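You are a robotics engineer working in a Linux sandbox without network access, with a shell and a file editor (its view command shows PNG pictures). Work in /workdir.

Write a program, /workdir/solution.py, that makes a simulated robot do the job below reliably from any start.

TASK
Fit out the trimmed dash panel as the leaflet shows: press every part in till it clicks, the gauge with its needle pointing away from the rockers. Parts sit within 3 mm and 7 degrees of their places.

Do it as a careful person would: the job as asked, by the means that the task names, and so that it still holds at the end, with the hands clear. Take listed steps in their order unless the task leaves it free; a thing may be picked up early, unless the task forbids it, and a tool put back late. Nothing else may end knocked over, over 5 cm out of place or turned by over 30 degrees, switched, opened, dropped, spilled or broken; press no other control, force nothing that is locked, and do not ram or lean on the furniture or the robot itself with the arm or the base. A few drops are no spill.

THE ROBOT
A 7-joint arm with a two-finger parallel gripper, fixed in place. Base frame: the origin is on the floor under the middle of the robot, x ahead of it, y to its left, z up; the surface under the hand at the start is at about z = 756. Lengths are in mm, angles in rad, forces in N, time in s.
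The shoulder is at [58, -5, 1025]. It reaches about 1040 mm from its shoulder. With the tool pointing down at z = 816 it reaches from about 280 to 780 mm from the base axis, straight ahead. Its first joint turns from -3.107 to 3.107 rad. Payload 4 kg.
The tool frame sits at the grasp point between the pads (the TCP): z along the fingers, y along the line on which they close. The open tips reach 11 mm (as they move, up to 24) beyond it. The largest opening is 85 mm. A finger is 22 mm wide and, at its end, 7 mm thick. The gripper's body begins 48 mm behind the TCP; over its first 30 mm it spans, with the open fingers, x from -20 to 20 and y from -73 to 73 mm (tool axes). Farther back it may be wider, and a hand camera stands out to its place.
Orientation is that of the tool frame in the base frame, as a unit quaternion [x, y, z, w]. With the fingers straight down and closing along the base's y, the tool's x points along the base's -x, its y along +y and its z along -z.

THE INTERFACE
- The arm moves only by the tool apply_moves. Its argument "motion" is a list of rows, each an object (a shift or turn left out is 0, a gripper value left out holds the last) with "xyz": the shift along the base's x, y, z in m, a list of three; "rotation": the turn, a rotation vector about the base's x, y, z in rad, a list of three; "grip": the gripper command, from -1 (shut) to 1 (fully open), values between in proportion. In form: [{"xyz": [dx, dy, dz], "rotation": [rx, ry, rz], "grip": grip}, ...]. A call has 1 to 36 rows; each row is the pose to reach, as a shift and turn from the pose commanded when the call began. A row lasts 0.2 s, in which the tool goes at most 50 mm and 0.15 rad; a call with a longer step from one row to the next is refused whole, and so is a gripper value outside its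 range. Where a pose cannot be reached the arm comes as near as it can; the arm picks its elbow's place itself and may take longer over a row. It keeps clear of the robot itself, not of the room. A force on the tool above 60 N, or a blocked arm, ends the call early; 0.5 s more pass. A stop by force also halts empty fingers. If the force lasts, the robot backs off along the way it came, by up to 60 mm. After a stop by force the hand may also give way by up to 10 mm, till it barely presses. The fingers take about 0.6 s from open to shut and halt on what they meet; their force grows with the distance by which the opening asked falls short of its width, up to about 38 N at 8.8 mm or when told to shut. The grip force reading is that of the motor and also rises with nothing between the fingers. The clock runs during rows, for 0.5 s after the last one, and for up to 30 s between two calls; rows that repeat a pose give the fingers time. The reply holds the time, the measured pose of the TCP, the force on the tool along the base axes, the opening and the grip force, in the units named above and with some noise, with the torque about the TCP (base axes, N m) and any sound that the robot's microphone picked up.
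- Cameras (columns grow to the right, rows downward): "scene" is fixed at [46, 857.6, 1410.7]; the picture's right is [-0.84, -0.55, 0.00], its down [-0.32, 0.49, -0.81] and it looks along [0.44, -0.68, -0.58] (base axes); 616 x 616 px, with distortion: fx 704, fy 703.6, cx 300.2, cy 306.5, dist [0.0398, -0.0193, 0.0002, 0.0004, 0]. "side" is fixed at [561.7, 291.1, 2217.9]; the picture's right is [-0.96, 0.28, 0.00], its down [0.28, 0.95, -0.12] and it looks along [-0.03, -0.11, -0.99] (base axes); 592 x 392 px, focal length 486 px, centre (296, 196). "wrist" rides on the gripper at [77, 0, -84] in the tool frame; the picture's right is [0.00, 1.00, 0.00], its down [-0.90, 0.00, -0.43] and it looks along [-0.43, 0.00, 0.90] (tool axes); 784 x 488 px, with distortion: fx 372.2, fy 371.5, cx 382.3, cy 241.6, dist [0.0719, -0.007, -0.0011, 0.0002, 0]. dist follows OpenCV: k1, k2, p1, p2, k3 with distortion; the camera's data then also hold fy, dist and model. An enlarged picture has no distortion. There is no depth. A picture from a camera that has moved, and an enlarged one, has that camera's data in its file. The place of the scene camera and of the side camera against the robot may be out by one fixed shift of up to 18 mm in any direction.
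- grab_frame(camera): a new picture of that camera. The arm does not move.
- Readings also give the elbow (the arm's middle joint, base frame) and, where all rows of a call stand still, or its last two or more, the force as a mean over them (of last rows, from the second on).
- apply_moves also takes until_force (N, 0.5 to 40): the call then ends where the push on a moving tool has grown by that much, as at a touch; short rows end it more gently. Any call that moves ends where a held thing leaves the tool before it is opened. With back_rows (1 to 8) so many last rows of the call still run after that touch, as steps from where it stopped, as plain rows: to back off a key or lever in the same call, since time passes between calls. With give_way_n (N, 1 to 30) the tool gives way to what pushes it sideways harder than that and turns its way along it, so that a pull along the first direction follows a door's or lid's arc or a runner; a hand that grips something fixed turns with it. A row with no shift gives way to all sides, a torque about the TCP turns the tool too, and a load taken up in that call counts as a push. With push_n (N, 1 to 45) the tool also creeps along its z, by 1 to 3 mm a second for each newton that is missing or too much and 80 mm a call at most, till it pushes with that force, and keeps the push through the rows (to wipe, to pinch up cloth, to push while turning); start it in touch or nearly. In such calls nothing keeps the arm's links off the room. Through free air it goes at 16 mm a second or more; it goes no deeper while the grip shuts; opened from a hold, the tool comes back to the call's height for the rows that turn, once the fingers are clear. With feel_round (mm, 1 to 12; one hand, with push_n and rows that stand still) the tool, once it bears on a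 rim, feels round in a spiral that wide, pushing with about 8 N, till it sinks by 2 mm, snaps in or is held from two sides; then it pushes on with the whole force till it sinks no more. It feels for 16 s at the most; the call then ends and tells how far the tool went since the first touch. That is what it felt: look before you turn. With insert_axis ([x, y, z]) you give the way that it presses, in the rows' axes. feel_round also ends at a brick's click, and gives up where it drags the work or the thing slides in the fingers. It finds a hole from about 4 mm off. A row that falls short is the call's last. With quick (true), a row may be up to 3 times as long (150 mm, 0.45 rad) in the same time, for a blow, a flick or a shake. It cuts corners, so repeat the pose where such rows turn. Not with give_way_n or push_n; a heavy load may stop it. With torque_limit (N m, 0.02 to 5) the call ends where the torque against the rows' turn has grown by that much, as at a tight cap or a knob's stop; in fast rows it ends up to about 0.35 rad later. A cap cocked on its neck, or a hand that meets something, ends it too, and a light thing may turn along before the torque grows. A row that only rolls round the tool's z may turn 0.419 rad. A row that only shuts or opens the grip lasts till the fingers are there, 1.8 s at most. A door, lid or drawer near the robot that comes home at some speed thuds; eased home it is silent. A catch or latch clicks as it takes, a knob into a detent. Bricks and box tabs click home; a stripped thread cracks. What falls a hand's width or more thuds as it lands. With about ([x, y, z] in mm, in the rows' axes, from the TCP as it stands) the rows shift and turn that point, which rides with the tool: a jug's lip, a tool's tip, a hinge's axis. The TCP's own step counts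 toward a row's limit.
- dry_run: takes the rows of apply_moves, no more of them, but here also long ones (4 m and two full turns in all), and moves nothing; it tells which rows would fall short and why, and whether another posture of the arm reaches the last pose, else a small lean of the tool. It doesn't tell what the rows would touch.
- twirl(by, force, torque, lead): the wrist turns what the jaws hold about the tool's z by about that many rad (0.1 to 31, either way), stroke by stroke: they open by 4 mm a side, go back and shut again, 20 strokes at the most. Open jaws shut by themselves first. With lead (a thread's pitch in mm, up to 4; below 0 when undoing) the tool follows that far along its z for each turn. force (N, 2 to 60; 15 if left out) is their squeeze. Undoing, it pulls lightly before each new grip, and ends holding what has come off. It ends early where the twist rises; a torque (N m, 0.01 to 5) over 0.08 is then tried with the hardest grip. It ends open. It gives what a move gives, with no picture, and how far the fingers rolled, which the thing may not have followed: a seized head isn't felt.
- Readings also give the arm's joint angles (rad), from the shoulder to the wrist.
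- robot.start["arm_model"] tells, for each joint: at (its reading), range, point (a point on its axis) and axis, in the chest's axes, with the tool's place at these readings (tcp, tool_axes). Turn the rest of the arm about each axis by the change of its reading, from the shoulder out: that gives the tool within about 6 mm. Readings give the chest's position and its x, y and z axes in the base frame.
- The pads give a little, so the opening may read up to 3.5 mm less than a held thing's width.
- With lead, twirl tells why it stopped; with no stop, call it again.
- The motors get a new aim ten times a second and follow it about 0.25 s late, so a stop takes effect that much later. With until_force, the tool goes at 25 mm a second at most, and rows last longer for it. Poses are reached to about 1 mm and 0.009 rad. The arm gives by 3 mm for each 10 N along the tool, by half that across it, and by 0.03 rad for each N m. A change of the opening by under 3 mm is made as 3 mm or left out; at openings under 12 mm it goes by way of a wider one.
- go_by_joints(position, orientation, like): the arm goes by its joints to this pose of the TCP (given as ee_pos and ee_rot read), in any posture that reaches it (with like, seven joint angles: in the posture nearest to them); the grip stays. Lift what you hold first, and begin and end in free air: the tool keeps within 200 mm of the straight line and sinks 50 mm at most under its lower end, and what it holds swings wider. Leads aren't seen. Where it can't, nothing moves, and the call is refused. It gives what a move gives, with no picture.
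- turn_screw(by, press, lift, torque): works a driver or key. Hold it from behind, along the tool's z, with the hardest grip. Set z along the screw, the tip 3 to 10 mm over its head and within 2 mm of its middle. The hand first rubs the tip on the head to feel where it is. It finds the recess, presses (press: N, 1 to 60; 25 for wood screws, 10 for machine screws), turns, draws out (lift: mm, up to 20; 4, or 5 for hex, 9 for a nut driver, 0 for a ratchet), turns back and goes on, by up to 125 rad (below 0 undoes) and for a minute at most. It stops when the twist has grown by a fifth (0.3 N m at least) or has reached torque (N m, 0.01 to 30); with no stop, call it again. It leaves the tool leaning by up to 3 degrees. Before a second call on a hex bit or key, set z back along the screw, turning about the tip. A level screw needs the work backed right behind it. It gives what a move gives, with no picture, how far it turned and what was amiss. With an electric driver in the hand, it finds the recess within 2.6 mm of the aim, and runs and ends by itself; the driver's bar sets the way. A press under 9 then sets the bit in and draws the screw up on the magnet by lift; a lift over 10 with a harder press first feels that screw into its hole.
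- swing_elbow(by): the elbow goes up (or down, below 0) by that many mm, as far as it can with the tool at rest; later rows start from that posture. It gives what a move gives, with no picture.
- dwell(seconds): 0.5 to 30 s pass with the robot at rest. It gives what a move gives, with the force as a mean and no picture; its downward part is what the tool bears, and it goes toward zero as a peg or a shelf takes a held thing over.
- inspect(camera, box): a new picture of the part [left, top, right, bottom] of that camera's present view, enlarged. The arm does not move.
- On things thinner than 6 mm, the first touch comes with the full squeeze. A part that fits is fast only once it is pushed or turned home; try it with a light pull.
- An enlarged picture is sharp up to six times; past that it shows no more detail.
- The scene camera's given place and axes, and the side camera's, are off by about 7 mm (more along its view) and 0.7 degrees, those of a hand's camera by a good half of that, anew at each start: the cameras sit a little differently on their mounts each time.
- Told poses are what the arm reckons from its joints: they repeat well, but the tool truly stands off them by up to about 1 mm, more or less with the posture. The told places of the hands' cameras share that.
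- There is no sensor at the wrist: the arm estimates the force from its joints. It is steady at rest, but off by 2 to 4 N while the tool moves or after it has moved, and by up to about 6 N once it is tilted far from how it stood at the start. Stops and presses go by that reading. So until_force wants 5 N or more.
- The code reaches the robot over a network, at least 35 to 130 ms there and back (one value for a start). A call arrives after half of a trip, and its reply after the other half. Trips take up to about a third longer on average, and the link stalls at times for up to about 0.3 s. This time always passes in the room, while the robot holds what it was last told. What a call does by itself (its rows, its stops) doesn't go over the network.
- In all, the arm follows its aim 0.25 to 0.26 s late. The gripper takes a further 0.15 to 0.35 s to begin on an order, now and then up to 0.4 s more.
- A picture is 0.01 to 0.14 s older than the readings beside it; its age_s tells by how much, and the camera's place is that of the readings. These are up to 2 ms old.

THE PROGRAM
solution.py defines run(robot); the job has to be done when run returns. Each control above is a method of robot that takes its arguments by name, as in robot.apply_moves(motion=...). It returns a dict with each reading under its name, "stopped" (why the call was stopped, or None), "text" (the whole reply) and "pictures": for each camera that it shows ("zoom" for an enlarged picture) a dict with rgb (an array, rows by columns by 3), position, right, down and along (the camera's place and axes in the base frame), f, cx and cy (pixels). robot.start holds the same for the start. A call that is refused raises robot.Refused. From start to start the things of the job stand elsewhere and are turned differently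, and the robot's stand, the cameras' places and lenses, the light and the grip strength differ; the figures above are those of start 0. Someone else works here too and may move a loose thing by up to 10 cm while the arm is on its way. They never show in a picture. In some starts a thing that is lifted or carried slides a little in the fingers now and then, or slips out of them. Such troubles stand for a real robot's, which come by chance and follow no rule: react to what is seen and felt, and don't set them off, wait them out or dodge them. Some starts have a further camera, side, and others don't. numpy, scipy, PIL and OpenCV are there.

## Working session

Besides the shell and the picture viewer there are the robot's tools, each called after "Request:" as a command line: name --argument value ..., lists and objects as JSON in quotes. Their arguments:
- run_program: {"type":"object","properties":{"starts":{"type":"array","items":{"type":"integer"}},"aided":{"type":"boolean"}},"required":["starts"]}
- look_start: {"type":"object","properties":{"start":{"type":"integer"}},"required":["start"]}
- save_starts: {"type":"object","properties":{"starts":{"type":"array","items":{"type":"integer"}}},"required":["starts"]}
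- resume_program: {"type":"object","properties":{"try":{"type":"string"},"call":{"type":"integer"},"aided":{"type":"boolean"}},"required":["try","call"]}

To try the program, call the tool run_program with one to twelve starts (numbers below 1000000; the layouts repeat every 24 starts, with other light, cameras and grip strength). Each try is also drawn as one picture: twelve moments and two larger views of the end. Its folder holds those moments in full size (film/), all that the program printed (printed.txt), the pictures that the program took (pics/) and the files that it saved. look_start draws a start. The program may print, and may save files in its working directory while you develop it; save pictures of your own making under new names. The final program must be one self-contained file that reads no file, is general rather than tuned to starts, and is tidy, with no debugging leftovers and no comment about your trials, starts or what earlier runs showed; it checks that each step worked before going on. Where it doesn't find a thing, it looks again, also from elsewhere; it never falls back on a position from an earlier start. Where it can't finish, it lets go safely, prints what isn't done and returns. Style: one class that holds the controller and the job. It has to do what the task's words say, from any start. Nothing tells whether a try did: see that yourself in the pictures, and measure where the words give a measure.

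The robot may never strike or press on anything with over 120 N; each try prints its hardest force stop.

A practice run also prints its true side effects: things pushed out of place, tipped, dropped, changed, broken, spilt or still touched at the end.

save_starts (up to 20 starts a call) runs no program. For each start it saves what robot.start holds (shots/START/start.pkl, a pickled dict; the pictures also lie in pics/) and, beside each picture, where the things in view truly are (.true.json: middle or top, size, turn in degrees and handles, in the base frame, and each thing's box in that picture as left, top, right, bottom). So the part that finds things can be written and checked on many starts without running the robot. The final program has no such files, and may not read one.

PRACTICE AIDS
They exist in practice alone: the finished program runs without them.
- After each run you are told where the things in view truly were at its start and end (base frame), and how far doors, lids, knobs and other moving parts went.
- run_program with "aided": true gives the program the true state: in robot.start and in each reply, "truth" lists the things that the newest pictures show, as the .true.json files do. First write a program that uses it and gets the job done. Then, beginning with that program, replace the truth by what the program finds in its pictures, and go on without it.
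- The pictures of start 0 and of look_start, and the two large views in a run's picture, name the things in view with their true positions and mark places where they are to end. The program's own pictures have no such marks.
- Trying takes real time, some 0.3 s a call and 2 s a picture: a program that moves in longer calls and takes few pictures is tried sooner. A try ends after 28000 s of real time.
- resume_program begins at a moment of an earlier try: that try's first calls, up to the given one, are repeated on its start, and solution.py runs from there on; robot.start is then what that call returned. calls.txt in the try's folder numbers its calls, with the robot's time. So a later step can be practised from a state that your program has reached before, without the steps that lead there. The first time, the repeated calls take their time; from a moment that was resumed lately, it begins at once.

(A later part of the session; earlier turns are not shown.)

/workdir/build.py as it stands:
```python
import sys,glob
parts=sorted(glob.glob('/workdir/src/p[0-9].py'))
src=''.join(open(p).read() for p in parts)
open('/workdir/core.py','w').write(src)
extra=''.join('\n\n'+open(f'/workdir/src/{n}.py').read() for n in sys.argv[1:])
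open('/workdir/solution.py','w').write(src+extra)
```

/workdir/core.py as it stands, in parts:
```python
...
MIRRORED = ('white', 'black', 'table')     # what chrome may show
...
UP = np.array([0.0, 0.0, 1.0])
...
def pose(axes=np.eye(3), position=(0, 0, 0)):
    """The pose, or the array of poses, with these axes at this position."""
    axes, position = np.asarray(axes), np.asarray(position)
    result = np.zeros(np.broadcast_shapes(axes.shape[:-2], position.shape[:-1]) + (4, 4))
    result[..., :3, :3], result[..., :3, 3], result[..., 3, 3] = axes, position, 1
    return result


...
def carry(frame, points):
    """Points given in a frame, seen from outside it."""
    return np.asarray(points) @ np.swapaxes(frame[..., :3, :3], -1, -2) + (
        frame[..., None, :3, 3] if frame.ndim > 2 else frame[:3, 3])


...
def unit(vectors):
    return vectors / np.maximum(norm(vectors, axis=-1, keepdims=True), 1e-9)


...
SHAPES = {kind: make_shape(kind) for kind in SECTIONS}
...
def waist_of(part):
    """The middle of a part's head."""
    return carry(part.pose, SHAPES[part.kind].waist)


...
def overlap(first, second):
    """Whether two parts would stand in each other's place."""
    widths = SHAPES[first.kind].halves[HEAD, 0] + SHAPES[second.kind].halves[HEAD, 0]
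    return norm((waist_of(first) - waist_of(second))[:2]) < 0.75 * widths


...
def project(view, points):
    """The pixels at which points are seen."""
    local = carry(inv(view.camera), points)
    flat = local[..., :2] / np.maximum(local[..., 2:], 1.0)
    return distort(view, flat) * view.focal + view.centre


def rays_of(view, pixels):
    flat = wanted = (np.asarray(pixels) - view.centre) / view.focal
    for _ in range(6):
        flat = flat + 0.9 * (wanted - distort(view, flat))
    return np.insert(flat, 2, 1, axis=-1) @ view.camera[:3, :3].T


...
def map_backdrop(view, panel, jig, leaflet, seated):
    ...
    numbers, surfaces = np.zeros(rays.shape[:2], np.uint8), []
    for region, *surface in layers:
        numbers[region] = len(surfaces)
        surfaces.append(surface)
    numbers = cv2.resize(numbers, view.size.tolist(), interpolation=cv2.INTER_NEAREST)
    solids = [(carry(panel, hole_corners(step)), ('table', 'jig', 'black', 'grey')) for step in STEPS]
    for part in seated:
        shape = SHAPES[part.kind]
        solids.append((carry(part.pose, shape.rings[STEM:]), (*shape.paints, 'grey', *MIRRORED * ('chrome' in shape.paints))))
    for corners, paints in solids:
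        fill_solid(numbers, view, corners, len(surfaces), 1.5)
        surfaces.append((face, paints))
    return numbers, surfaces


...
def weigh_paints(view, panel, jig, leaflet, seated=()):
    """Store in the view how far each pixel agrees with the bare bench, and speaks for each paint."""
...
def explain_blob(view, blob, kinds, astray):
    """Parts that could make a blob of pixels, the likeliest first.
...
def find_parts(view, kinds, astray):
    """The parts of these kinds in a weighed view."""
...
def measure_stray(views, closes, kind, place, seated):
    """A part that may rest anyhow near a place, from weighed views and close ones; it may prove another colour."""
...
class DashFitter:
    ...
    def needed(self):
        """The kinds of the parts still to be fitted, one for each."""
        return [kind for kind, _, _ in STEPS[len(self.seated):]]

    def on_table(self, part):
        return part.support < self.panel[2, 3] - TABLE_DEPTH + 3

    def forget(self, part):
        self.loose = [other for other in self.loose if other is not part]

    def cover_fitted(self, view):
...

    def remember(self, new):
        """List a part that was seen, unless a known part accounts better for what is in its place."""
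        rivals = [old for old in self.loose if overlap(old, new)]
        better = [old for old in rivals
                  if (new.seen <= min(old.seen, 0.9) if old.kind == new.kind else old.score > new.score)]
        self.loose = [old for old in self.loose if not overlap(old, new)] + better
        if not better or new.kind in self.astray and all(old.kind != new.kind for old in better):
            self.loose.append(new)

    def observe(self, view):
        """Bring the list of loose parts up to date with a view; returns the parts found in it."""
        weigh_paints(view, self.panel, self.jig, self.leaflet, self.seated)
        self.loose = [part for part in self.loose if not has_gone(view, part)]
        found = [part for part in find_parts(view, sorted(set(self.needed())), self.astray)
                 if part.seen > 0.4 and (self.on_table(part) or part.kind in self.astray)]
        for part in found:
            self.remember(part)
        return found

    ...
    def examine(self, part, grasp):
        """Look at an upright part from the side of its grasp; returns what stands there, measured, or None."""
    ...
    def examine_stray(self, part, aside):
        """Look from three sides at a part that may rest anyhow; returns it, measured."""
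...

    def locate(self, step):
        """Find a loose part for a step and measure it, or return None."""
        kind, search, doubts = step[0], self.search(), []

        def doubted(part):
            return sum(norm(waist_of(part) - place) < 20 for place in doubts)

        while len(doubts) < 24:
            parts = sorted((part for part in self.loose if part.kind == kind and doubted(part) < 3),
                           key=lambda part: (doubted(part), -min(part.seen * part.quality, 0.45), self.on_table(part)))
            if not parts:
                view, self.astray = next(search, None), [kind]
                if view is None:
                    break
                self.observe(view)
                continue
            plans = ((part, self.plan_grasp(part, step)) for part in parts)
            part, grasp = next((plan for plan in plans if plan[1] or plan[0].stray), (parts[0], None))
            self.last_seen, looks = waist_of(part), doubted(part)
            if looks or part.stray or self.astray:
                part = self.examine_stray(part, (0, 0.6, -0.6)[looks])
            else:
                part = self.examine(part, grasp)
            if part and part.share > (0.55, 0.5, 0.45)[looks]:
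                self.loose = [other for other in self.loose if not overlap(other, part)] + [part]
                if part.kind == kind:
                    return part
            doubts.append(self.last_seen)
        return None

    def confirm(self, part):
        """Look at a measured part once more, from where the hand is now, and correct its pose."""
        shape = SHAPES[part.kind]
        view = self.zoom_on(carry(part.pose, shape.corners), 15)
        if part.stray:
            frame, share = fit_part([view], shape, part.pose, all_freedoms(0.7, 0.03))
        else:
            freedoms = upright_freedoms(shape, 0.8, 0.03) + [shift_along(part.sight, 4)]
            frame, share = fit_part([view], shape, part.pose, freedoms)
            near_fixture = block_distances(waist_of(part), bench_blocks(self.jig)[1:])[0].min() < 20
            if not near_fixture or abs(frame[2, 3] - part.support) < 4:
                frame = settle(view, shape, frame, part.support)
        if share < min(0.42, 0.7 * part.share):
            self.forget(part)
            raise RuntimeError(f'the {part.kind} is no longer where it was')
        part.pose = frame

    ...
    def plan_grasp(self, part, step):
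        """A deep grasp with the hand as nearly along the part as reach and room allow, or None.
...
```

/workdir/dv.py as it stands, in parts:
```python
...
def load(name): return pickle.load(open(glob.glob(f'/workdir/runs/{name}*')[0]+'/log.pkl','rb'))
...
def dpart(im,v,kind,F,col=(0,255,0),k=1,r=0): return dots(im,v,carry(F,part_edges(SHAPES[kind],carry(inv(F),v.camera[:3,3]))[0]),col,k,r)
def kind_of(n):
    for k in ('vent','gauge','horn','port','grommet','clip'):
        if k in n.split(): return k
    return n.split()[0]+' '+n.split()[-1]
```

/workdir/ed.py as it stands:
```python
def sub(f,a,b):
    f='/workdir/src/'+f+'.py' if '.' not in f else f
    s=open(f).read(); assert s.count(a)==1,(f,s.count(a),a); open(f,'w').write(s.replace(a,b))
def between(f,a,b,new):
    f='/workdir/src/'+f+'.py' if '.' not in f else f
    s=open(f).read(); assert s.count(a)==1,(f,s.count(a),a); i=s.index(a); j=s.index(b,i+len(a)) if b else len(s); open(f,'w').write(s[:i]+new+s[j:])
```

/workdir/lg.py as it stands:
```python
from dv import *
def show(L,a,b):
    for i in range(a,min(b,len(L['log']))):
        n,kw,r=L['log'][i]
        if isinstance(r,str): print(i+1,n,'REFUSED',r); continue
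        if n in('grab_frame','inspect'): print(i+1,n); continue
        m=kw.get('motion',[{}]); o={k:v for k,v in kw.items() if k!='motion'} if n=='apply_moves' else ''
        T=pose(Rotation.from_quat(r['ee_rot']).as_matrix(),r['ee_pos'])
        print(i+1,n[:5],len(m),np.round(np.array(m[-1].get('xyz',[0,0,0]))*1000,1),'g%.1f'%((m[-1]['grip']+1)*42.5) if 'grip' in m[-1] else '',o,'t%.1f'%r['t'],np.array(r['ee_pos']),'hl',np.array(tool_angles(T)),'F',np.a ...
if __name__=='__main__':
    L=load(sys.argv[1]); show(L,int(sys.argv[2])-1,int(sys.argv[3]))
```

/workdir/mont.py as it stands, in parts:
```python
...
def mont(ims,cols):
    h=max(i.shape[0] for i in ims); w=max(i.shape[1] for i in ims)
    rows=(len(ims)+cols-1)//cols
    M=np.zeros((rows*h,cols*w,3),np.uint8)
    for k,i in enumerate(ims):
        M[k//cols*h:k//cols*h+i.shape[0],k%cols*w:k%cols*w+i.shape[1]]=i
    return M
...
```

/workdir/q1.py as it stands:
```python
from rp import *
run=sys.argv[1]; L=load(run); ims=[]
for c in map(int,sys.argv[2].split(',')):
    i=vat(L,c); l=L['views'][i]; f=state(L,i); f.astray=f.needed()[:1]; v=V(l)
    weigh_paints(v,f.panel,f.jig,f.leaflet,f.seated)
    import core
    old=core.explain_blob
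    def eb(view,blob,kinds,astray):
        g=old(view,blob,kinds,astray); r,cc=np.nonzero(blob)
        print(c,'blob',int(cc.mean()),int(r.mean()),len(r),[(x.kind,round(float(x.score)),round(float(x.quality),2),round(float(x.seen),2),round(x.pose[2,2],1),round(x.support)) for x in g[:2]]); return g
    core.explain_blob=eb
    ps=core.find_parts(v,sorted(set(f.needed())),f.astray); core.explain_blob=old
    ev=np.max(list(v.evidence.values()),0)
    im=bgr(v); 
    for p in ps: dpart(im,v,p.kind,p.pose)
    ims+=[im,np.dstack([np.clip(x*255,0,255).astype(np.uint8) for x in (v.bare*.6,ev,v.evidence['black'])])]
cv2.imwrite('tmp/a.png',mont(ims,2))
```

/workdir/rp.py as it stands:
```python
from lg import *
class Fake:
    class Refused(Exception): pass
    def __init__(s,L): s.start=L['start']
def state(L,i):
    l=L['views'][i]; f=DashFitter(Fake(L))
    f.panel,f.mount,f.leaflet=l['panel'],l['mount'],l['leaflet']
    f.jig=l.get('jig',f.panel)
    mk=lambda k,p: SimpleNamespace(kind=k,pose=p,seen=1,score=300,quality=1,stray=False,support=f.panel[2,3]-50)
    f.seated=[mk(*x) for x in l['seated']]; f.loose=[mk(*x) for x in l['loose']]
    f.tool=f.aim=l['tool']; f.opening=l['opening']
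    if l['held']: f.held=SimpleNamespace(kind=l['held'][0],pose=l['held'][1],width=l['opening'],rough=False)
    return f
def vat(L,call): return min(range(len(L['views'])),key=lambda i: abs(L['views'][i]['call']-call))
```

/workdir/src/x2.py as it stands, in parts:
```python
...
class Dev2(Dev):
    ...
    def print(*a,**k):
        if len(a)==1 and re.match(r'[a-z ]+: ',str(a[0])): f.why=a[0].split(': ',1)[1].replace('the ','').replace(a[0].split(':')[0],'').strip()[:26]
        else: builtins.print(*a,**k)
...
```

View /workdir/tmp/a.png

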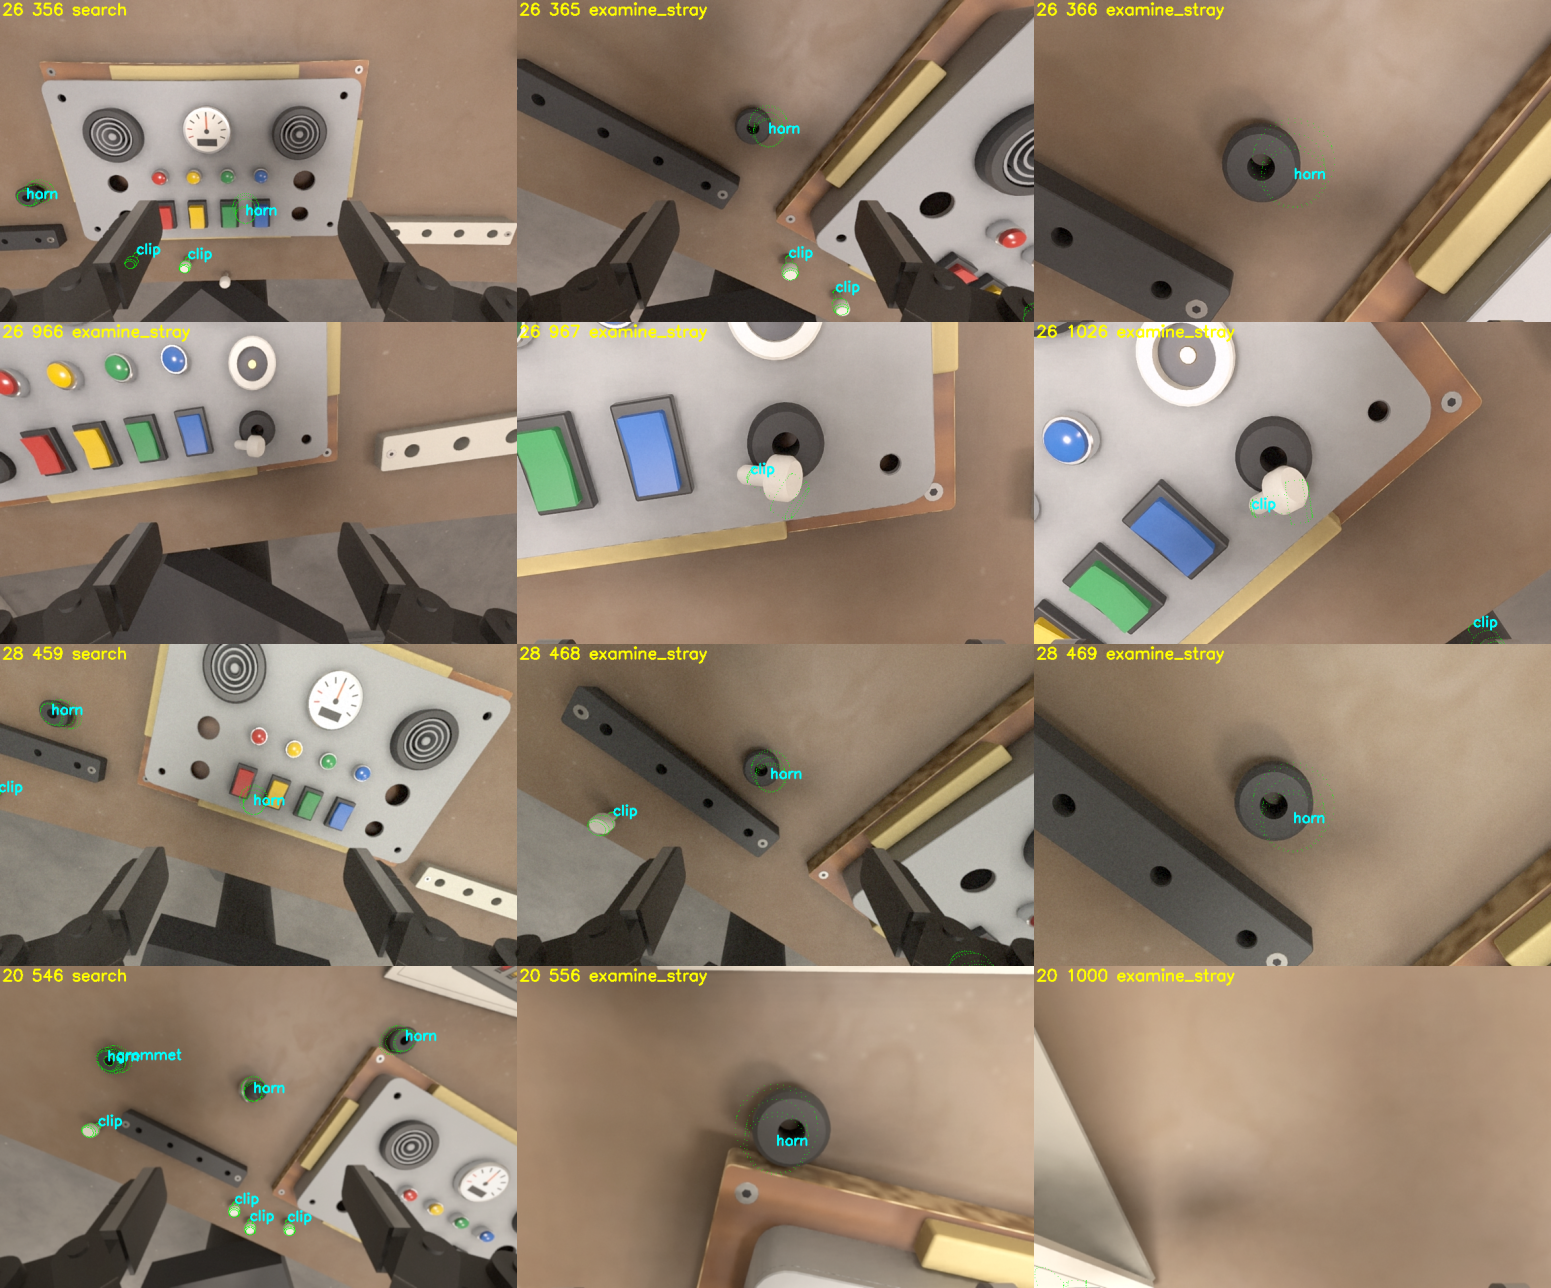

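```bash
cd /workdir && python build.py dev x2 && python q1.py 021_start26 356,365 | cut -c1-200; python - <<'E'
from rp import *
L=load('021_start26')
for c in (356,365):
    i=vat(L,c); f=state(L,i); v=V(L['views'][i]); weigh_paints(v,f.panel,f.jig,f.leaflet,f.seated)
    for p in find_parts(v,sorted(set(f.needed())),['horn']):
        if p.kind in('horn','grommet'):
            g=explain_blob(v,p.blob,['horn','grommet'],['horn'])
            print(c,p.kind,[(x.kind,round(float(x.score)),round(float(x.quality),2),round(x.pose[2,2],1),round(x.support)) for k in('horn','grommet') for x in [y for y in g if y.kind==k][:2]])
E
```

```text
356 blob 46 295 1051 [('horn', 691, 0.87, 1.0, np.float64(-1.0), 739), ('grommet', 668, 0.8, 1.0, np.float64(1.0), 739)]
356 blob 371 321 250 [('horn', 77, 0.15, 1.0, np.float64(-1.0), 789), ('grommet', -100, -0.73, 0.25, np.float64(1.0), 789)]
356 blob 441 246 206 [('grommet', 57, 0.1, 1.0, np.float64(1.0), 789), ('horn', 47, 0.1, 1.0, np.float64(-1.0), 789)]
356 blob 279 405 182 [('clip', 131, 0.42, 1.0, np.float64(1.0), 739), ('port', -124, -0.98, 0.21, np.float64(1.0), 739)]
356 blob 407 189 46 [('grommet', 38, 0.07, 1.0, np.float64(1.0), 789), ('horn', 38, 0.09, 1.0, np.float64(-1.0), 789)]
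365 blob 357 190 2199 [('grommet', 418, 0.77, 1.0, np.float64(1.0), 739), ('horn', 413, 0.9, 1.0, np.float64(-1.0), 739)]
365 blob 413 413 437 [('clip', 142, 0.48, 1.0, np.float64(1.0), 739), ('port', -103, -0.98, 0.18, np.float64(1.0), 739)]
365 blob 493 467 400 [('clip', 146, 0.42, 1.0, np.float64(1.0), 739), ('port', -97, -0.97, 0.16, np.float64(1.0), 739)]
356 horn [('horn', 691, 0.87, np.float64(-1.0), 739), ('grommet', 668, 0.8, np.float64(1.0), 739)]
356 horn [('horn', 77, 0.15, np.float64(-1.0), 789), ('grommet', -100, -0.73, np.float64(1.0), 789)]
365 grommet [('horn', 413, 0.9, np.float64(-1.0), 739), ('grommet', 418, 0.77, np.float64(1.0), 739)]
```

View /workdir/tmp/a.png

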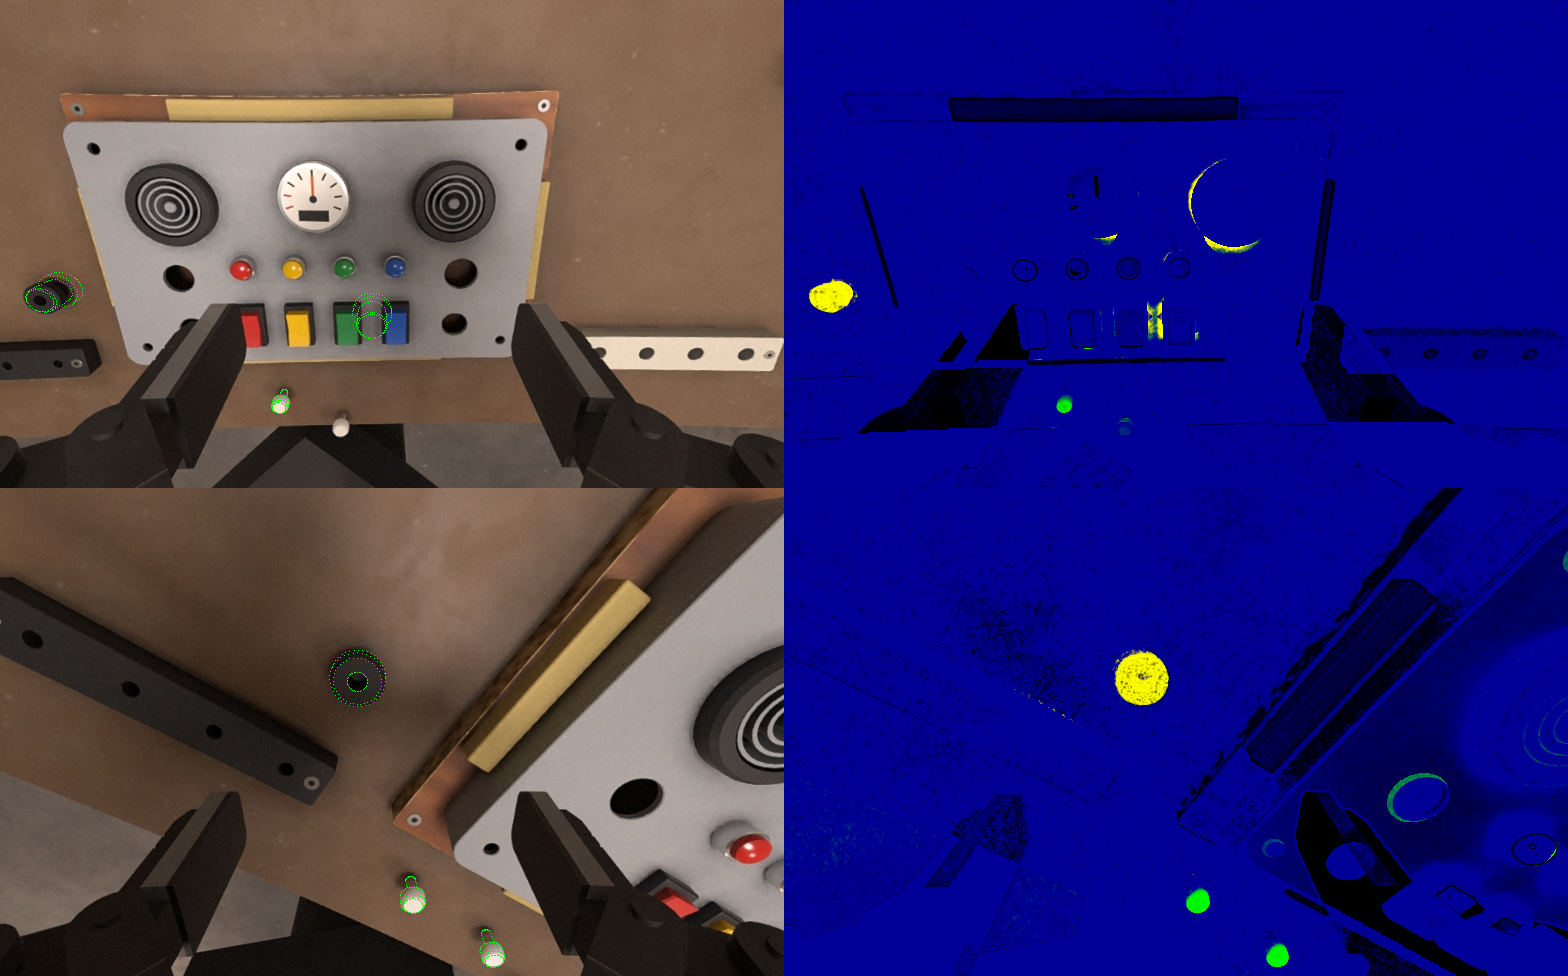

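```bash
cd /workdir && python - <<'E'
from ed import *
sub('p3',"*MIRRORED * ('chrome' in shape.paints))","*MIRRORED * ('chrome' in shape.paints[:-1]))")
between('p6','    def remember(','    def observe(','''    def remember(self, new):
        """List a part that was seen, unless a known part accounts better for what is in its place.

        A part of a kind that is astray is listed beside those of other kinds, till a close look decides.
        """
        rivals = [old for old in self.loose
                  if overlap(old, new) and (old.kind in self.astray) == (new.kind in self.astray)]
        if not any(new.seen <= min(old.seen, 0.9) if old.kind == new.kind else old.score > new.score
                   for old in rivals):
            self.forget(*rivals)
            self.loose.append(new)

''')
sub('p6','''    def forget(self, part):
        self.loose = [other for other in self.loose if other is not part]
''','''    def forget(self, *parts):
        self.loose = [other for other in self.loose if all(other is not part for part in parts)]
''')
between('p6','    def locate(','    def confirm(','''    def locate(self, step):
        """Find a loose part for a step and measure it, or return None.

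        Places where a look has failed, or where another kind of part seems to be, wait for more of the search.
        """
        kind, search, searched, doubts = step[0], self.search(), 0, []

        def looks(part):
            return sum(norm(waist_of(part) - place) < 20 for place in doubts)

        def doubt(part):
            return looks(part) + any(other.kind != kind and overlap(other, part) for other in self.loose)

        while len(doubts) < 24:
            parts = [part for part in self.loose if part.kind == kind and doubt(part) <= min(searched // 3, 2)]
            parts.sort(key=lambda part: (doubt(part), -min(part.seen * part.quality, 0.45), self.on_table(part)))
            if not parts:
                view, searched, self.astray = next(search, None), searched + 1, [kind]
                if view is None:
                    break
                self.observe(view)
                continue
            plans = ((part, self.plan_grasp(part, step)) for part in parts)
            part, grasp = next((plan for plan in plans if plan[1] or plan[0].stray), (parts[0], None))
            place, tried = waist_of(part), looks(part)
            if part.stray or self.astray:
                part = self.examine_stray(part, (0, 0.6, -0.6)[tried])
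            else:
                part = self.examine(part, grasp)
            if part and part.share > 0.56 - 0.03 * tried:
                self.forget(*(other for other in self.loose if overlap(other, part)))
                self.loose.append(part)
                if part.kind == kind:
                    self.last_seen = waist_of(part)
                    return part
            doubts.append(place)
            self.last_seen = self.last_seen if searched else place
        return None

''')
E
python build.py dev x2; cat > r10.py <<'E'
from rp import *
ims=[]
for a in sys.argv[1:]:
    run,c=a.split(':'); L=load(run); i=vat(L,int(c)); ii=list(range(i-5,i+1)); f=state(L,ii[0]); kind=f.needed()[0]
    vs=[V(L['views'][k]) for k in ii[::2]]; cl=[V(L['views'][k]) for k in ii[1::2]]
    for v in vs: weigh_paints(v,f.panel,f.jig,f.leaflet,f.seated)
    T=[t for k in ii for t in L['views'][k]['truth'] if kind_of(t['name'])==kind and not any(norm(p.pose[:2,3]-t['centre'][:2])<4 for p in f.seated)]
    # the place aimed at: where the three close views cross
    A=np.zeros((3,3)); b=np.zeros(3)
    for v in cl:
        d=unit(rays_of(v,v.size/2)); P=np.eye(3)-np.outer(d,d); A+=P; b+=P@v.camera[:3,3]
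    place=np.linalg.solve(A,b); T=min(T,key=lambda t:norm(place-t['centre'])) if T else None
    t=time.time(); m=measure_stray(vs,cl,kind,place,f.seated); cen=carry(m.pose,UP*SHAPES[kind].height/2)
    print(a,m.kind,'off %.0f'%norm(place-waist_of(m)),'share %.2f score %.0f'%(m.share,m.score),'err',cen-T['centre'] if T else cen,'tilt %.0f'%np.degrees(np.arccos(m.pose[2,2])),T and T['tilt'],'%.1fs'%(time.time()-t))
    for v in cl:
        c=project(v,waist_of(m)); im=dpart(bgr(v),v,kind,m.pose); ims.append(cv2.getRectSubPix(im,(250,250),tuple(c.clip(0,480).tolist() if 0 else c.tolist())))
cv2.imwrite('tmp/a.png',mont(ims,6))
E
python r10.py 021_start26:967 021_start26:978 021_start26:989 021_start26:628 021_start28:613 021_start19:499 021_start19:778 021_start20:139 021_start28:199 021_start19:833
```

```text
021_start26:967 clip off 162 share 0.00 score -98 err [-109.62 -113.25  -64.76] tilt 0 62 2.4s
021_start26:978 clip off 162 share 0.00 score -189 err [-111.5  -120.09  -64.76] tilt 0 62 2.3s
021_start26:989 clip off 159 share 0.46 score -108 err [-104.96 -112.82  -67.38] tilt 19 62 2.5s
021_start26:628 port off 2 share 0.31 score 169 err [ 1.35 -3.4  -2.07] tilt 66 82 5.6s
021_start28:613 port off 10 share 0.46 score 261 err [ 4.92 16.72  3.26] tilt 98 82 5.8s
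021_start19:499 port off 13 share 0.55 score 262 err [ 0.4  -0.76  0.45] tilt 82 82 4.9s
021_start19:778 clip off 12 share 0.57 score 148 err [ 0.02 -0.18 -0.02] tilt 3 0 4.9s
021_start20:139 gauge off 2 share 0.58 score 1202 err [-0.4   0.33  1.15] tilt 3 0 3.5s
021_start28:199 green lens off 10 share 0.65 score 148 err [ 69.44 -44.69   0.11] tilt 97 94 6.7s
021_start19:833 clip off 66 share 0.23 score 24 err [ -6.94 154.04 -28.58] tilt 134 0 6.4s
```

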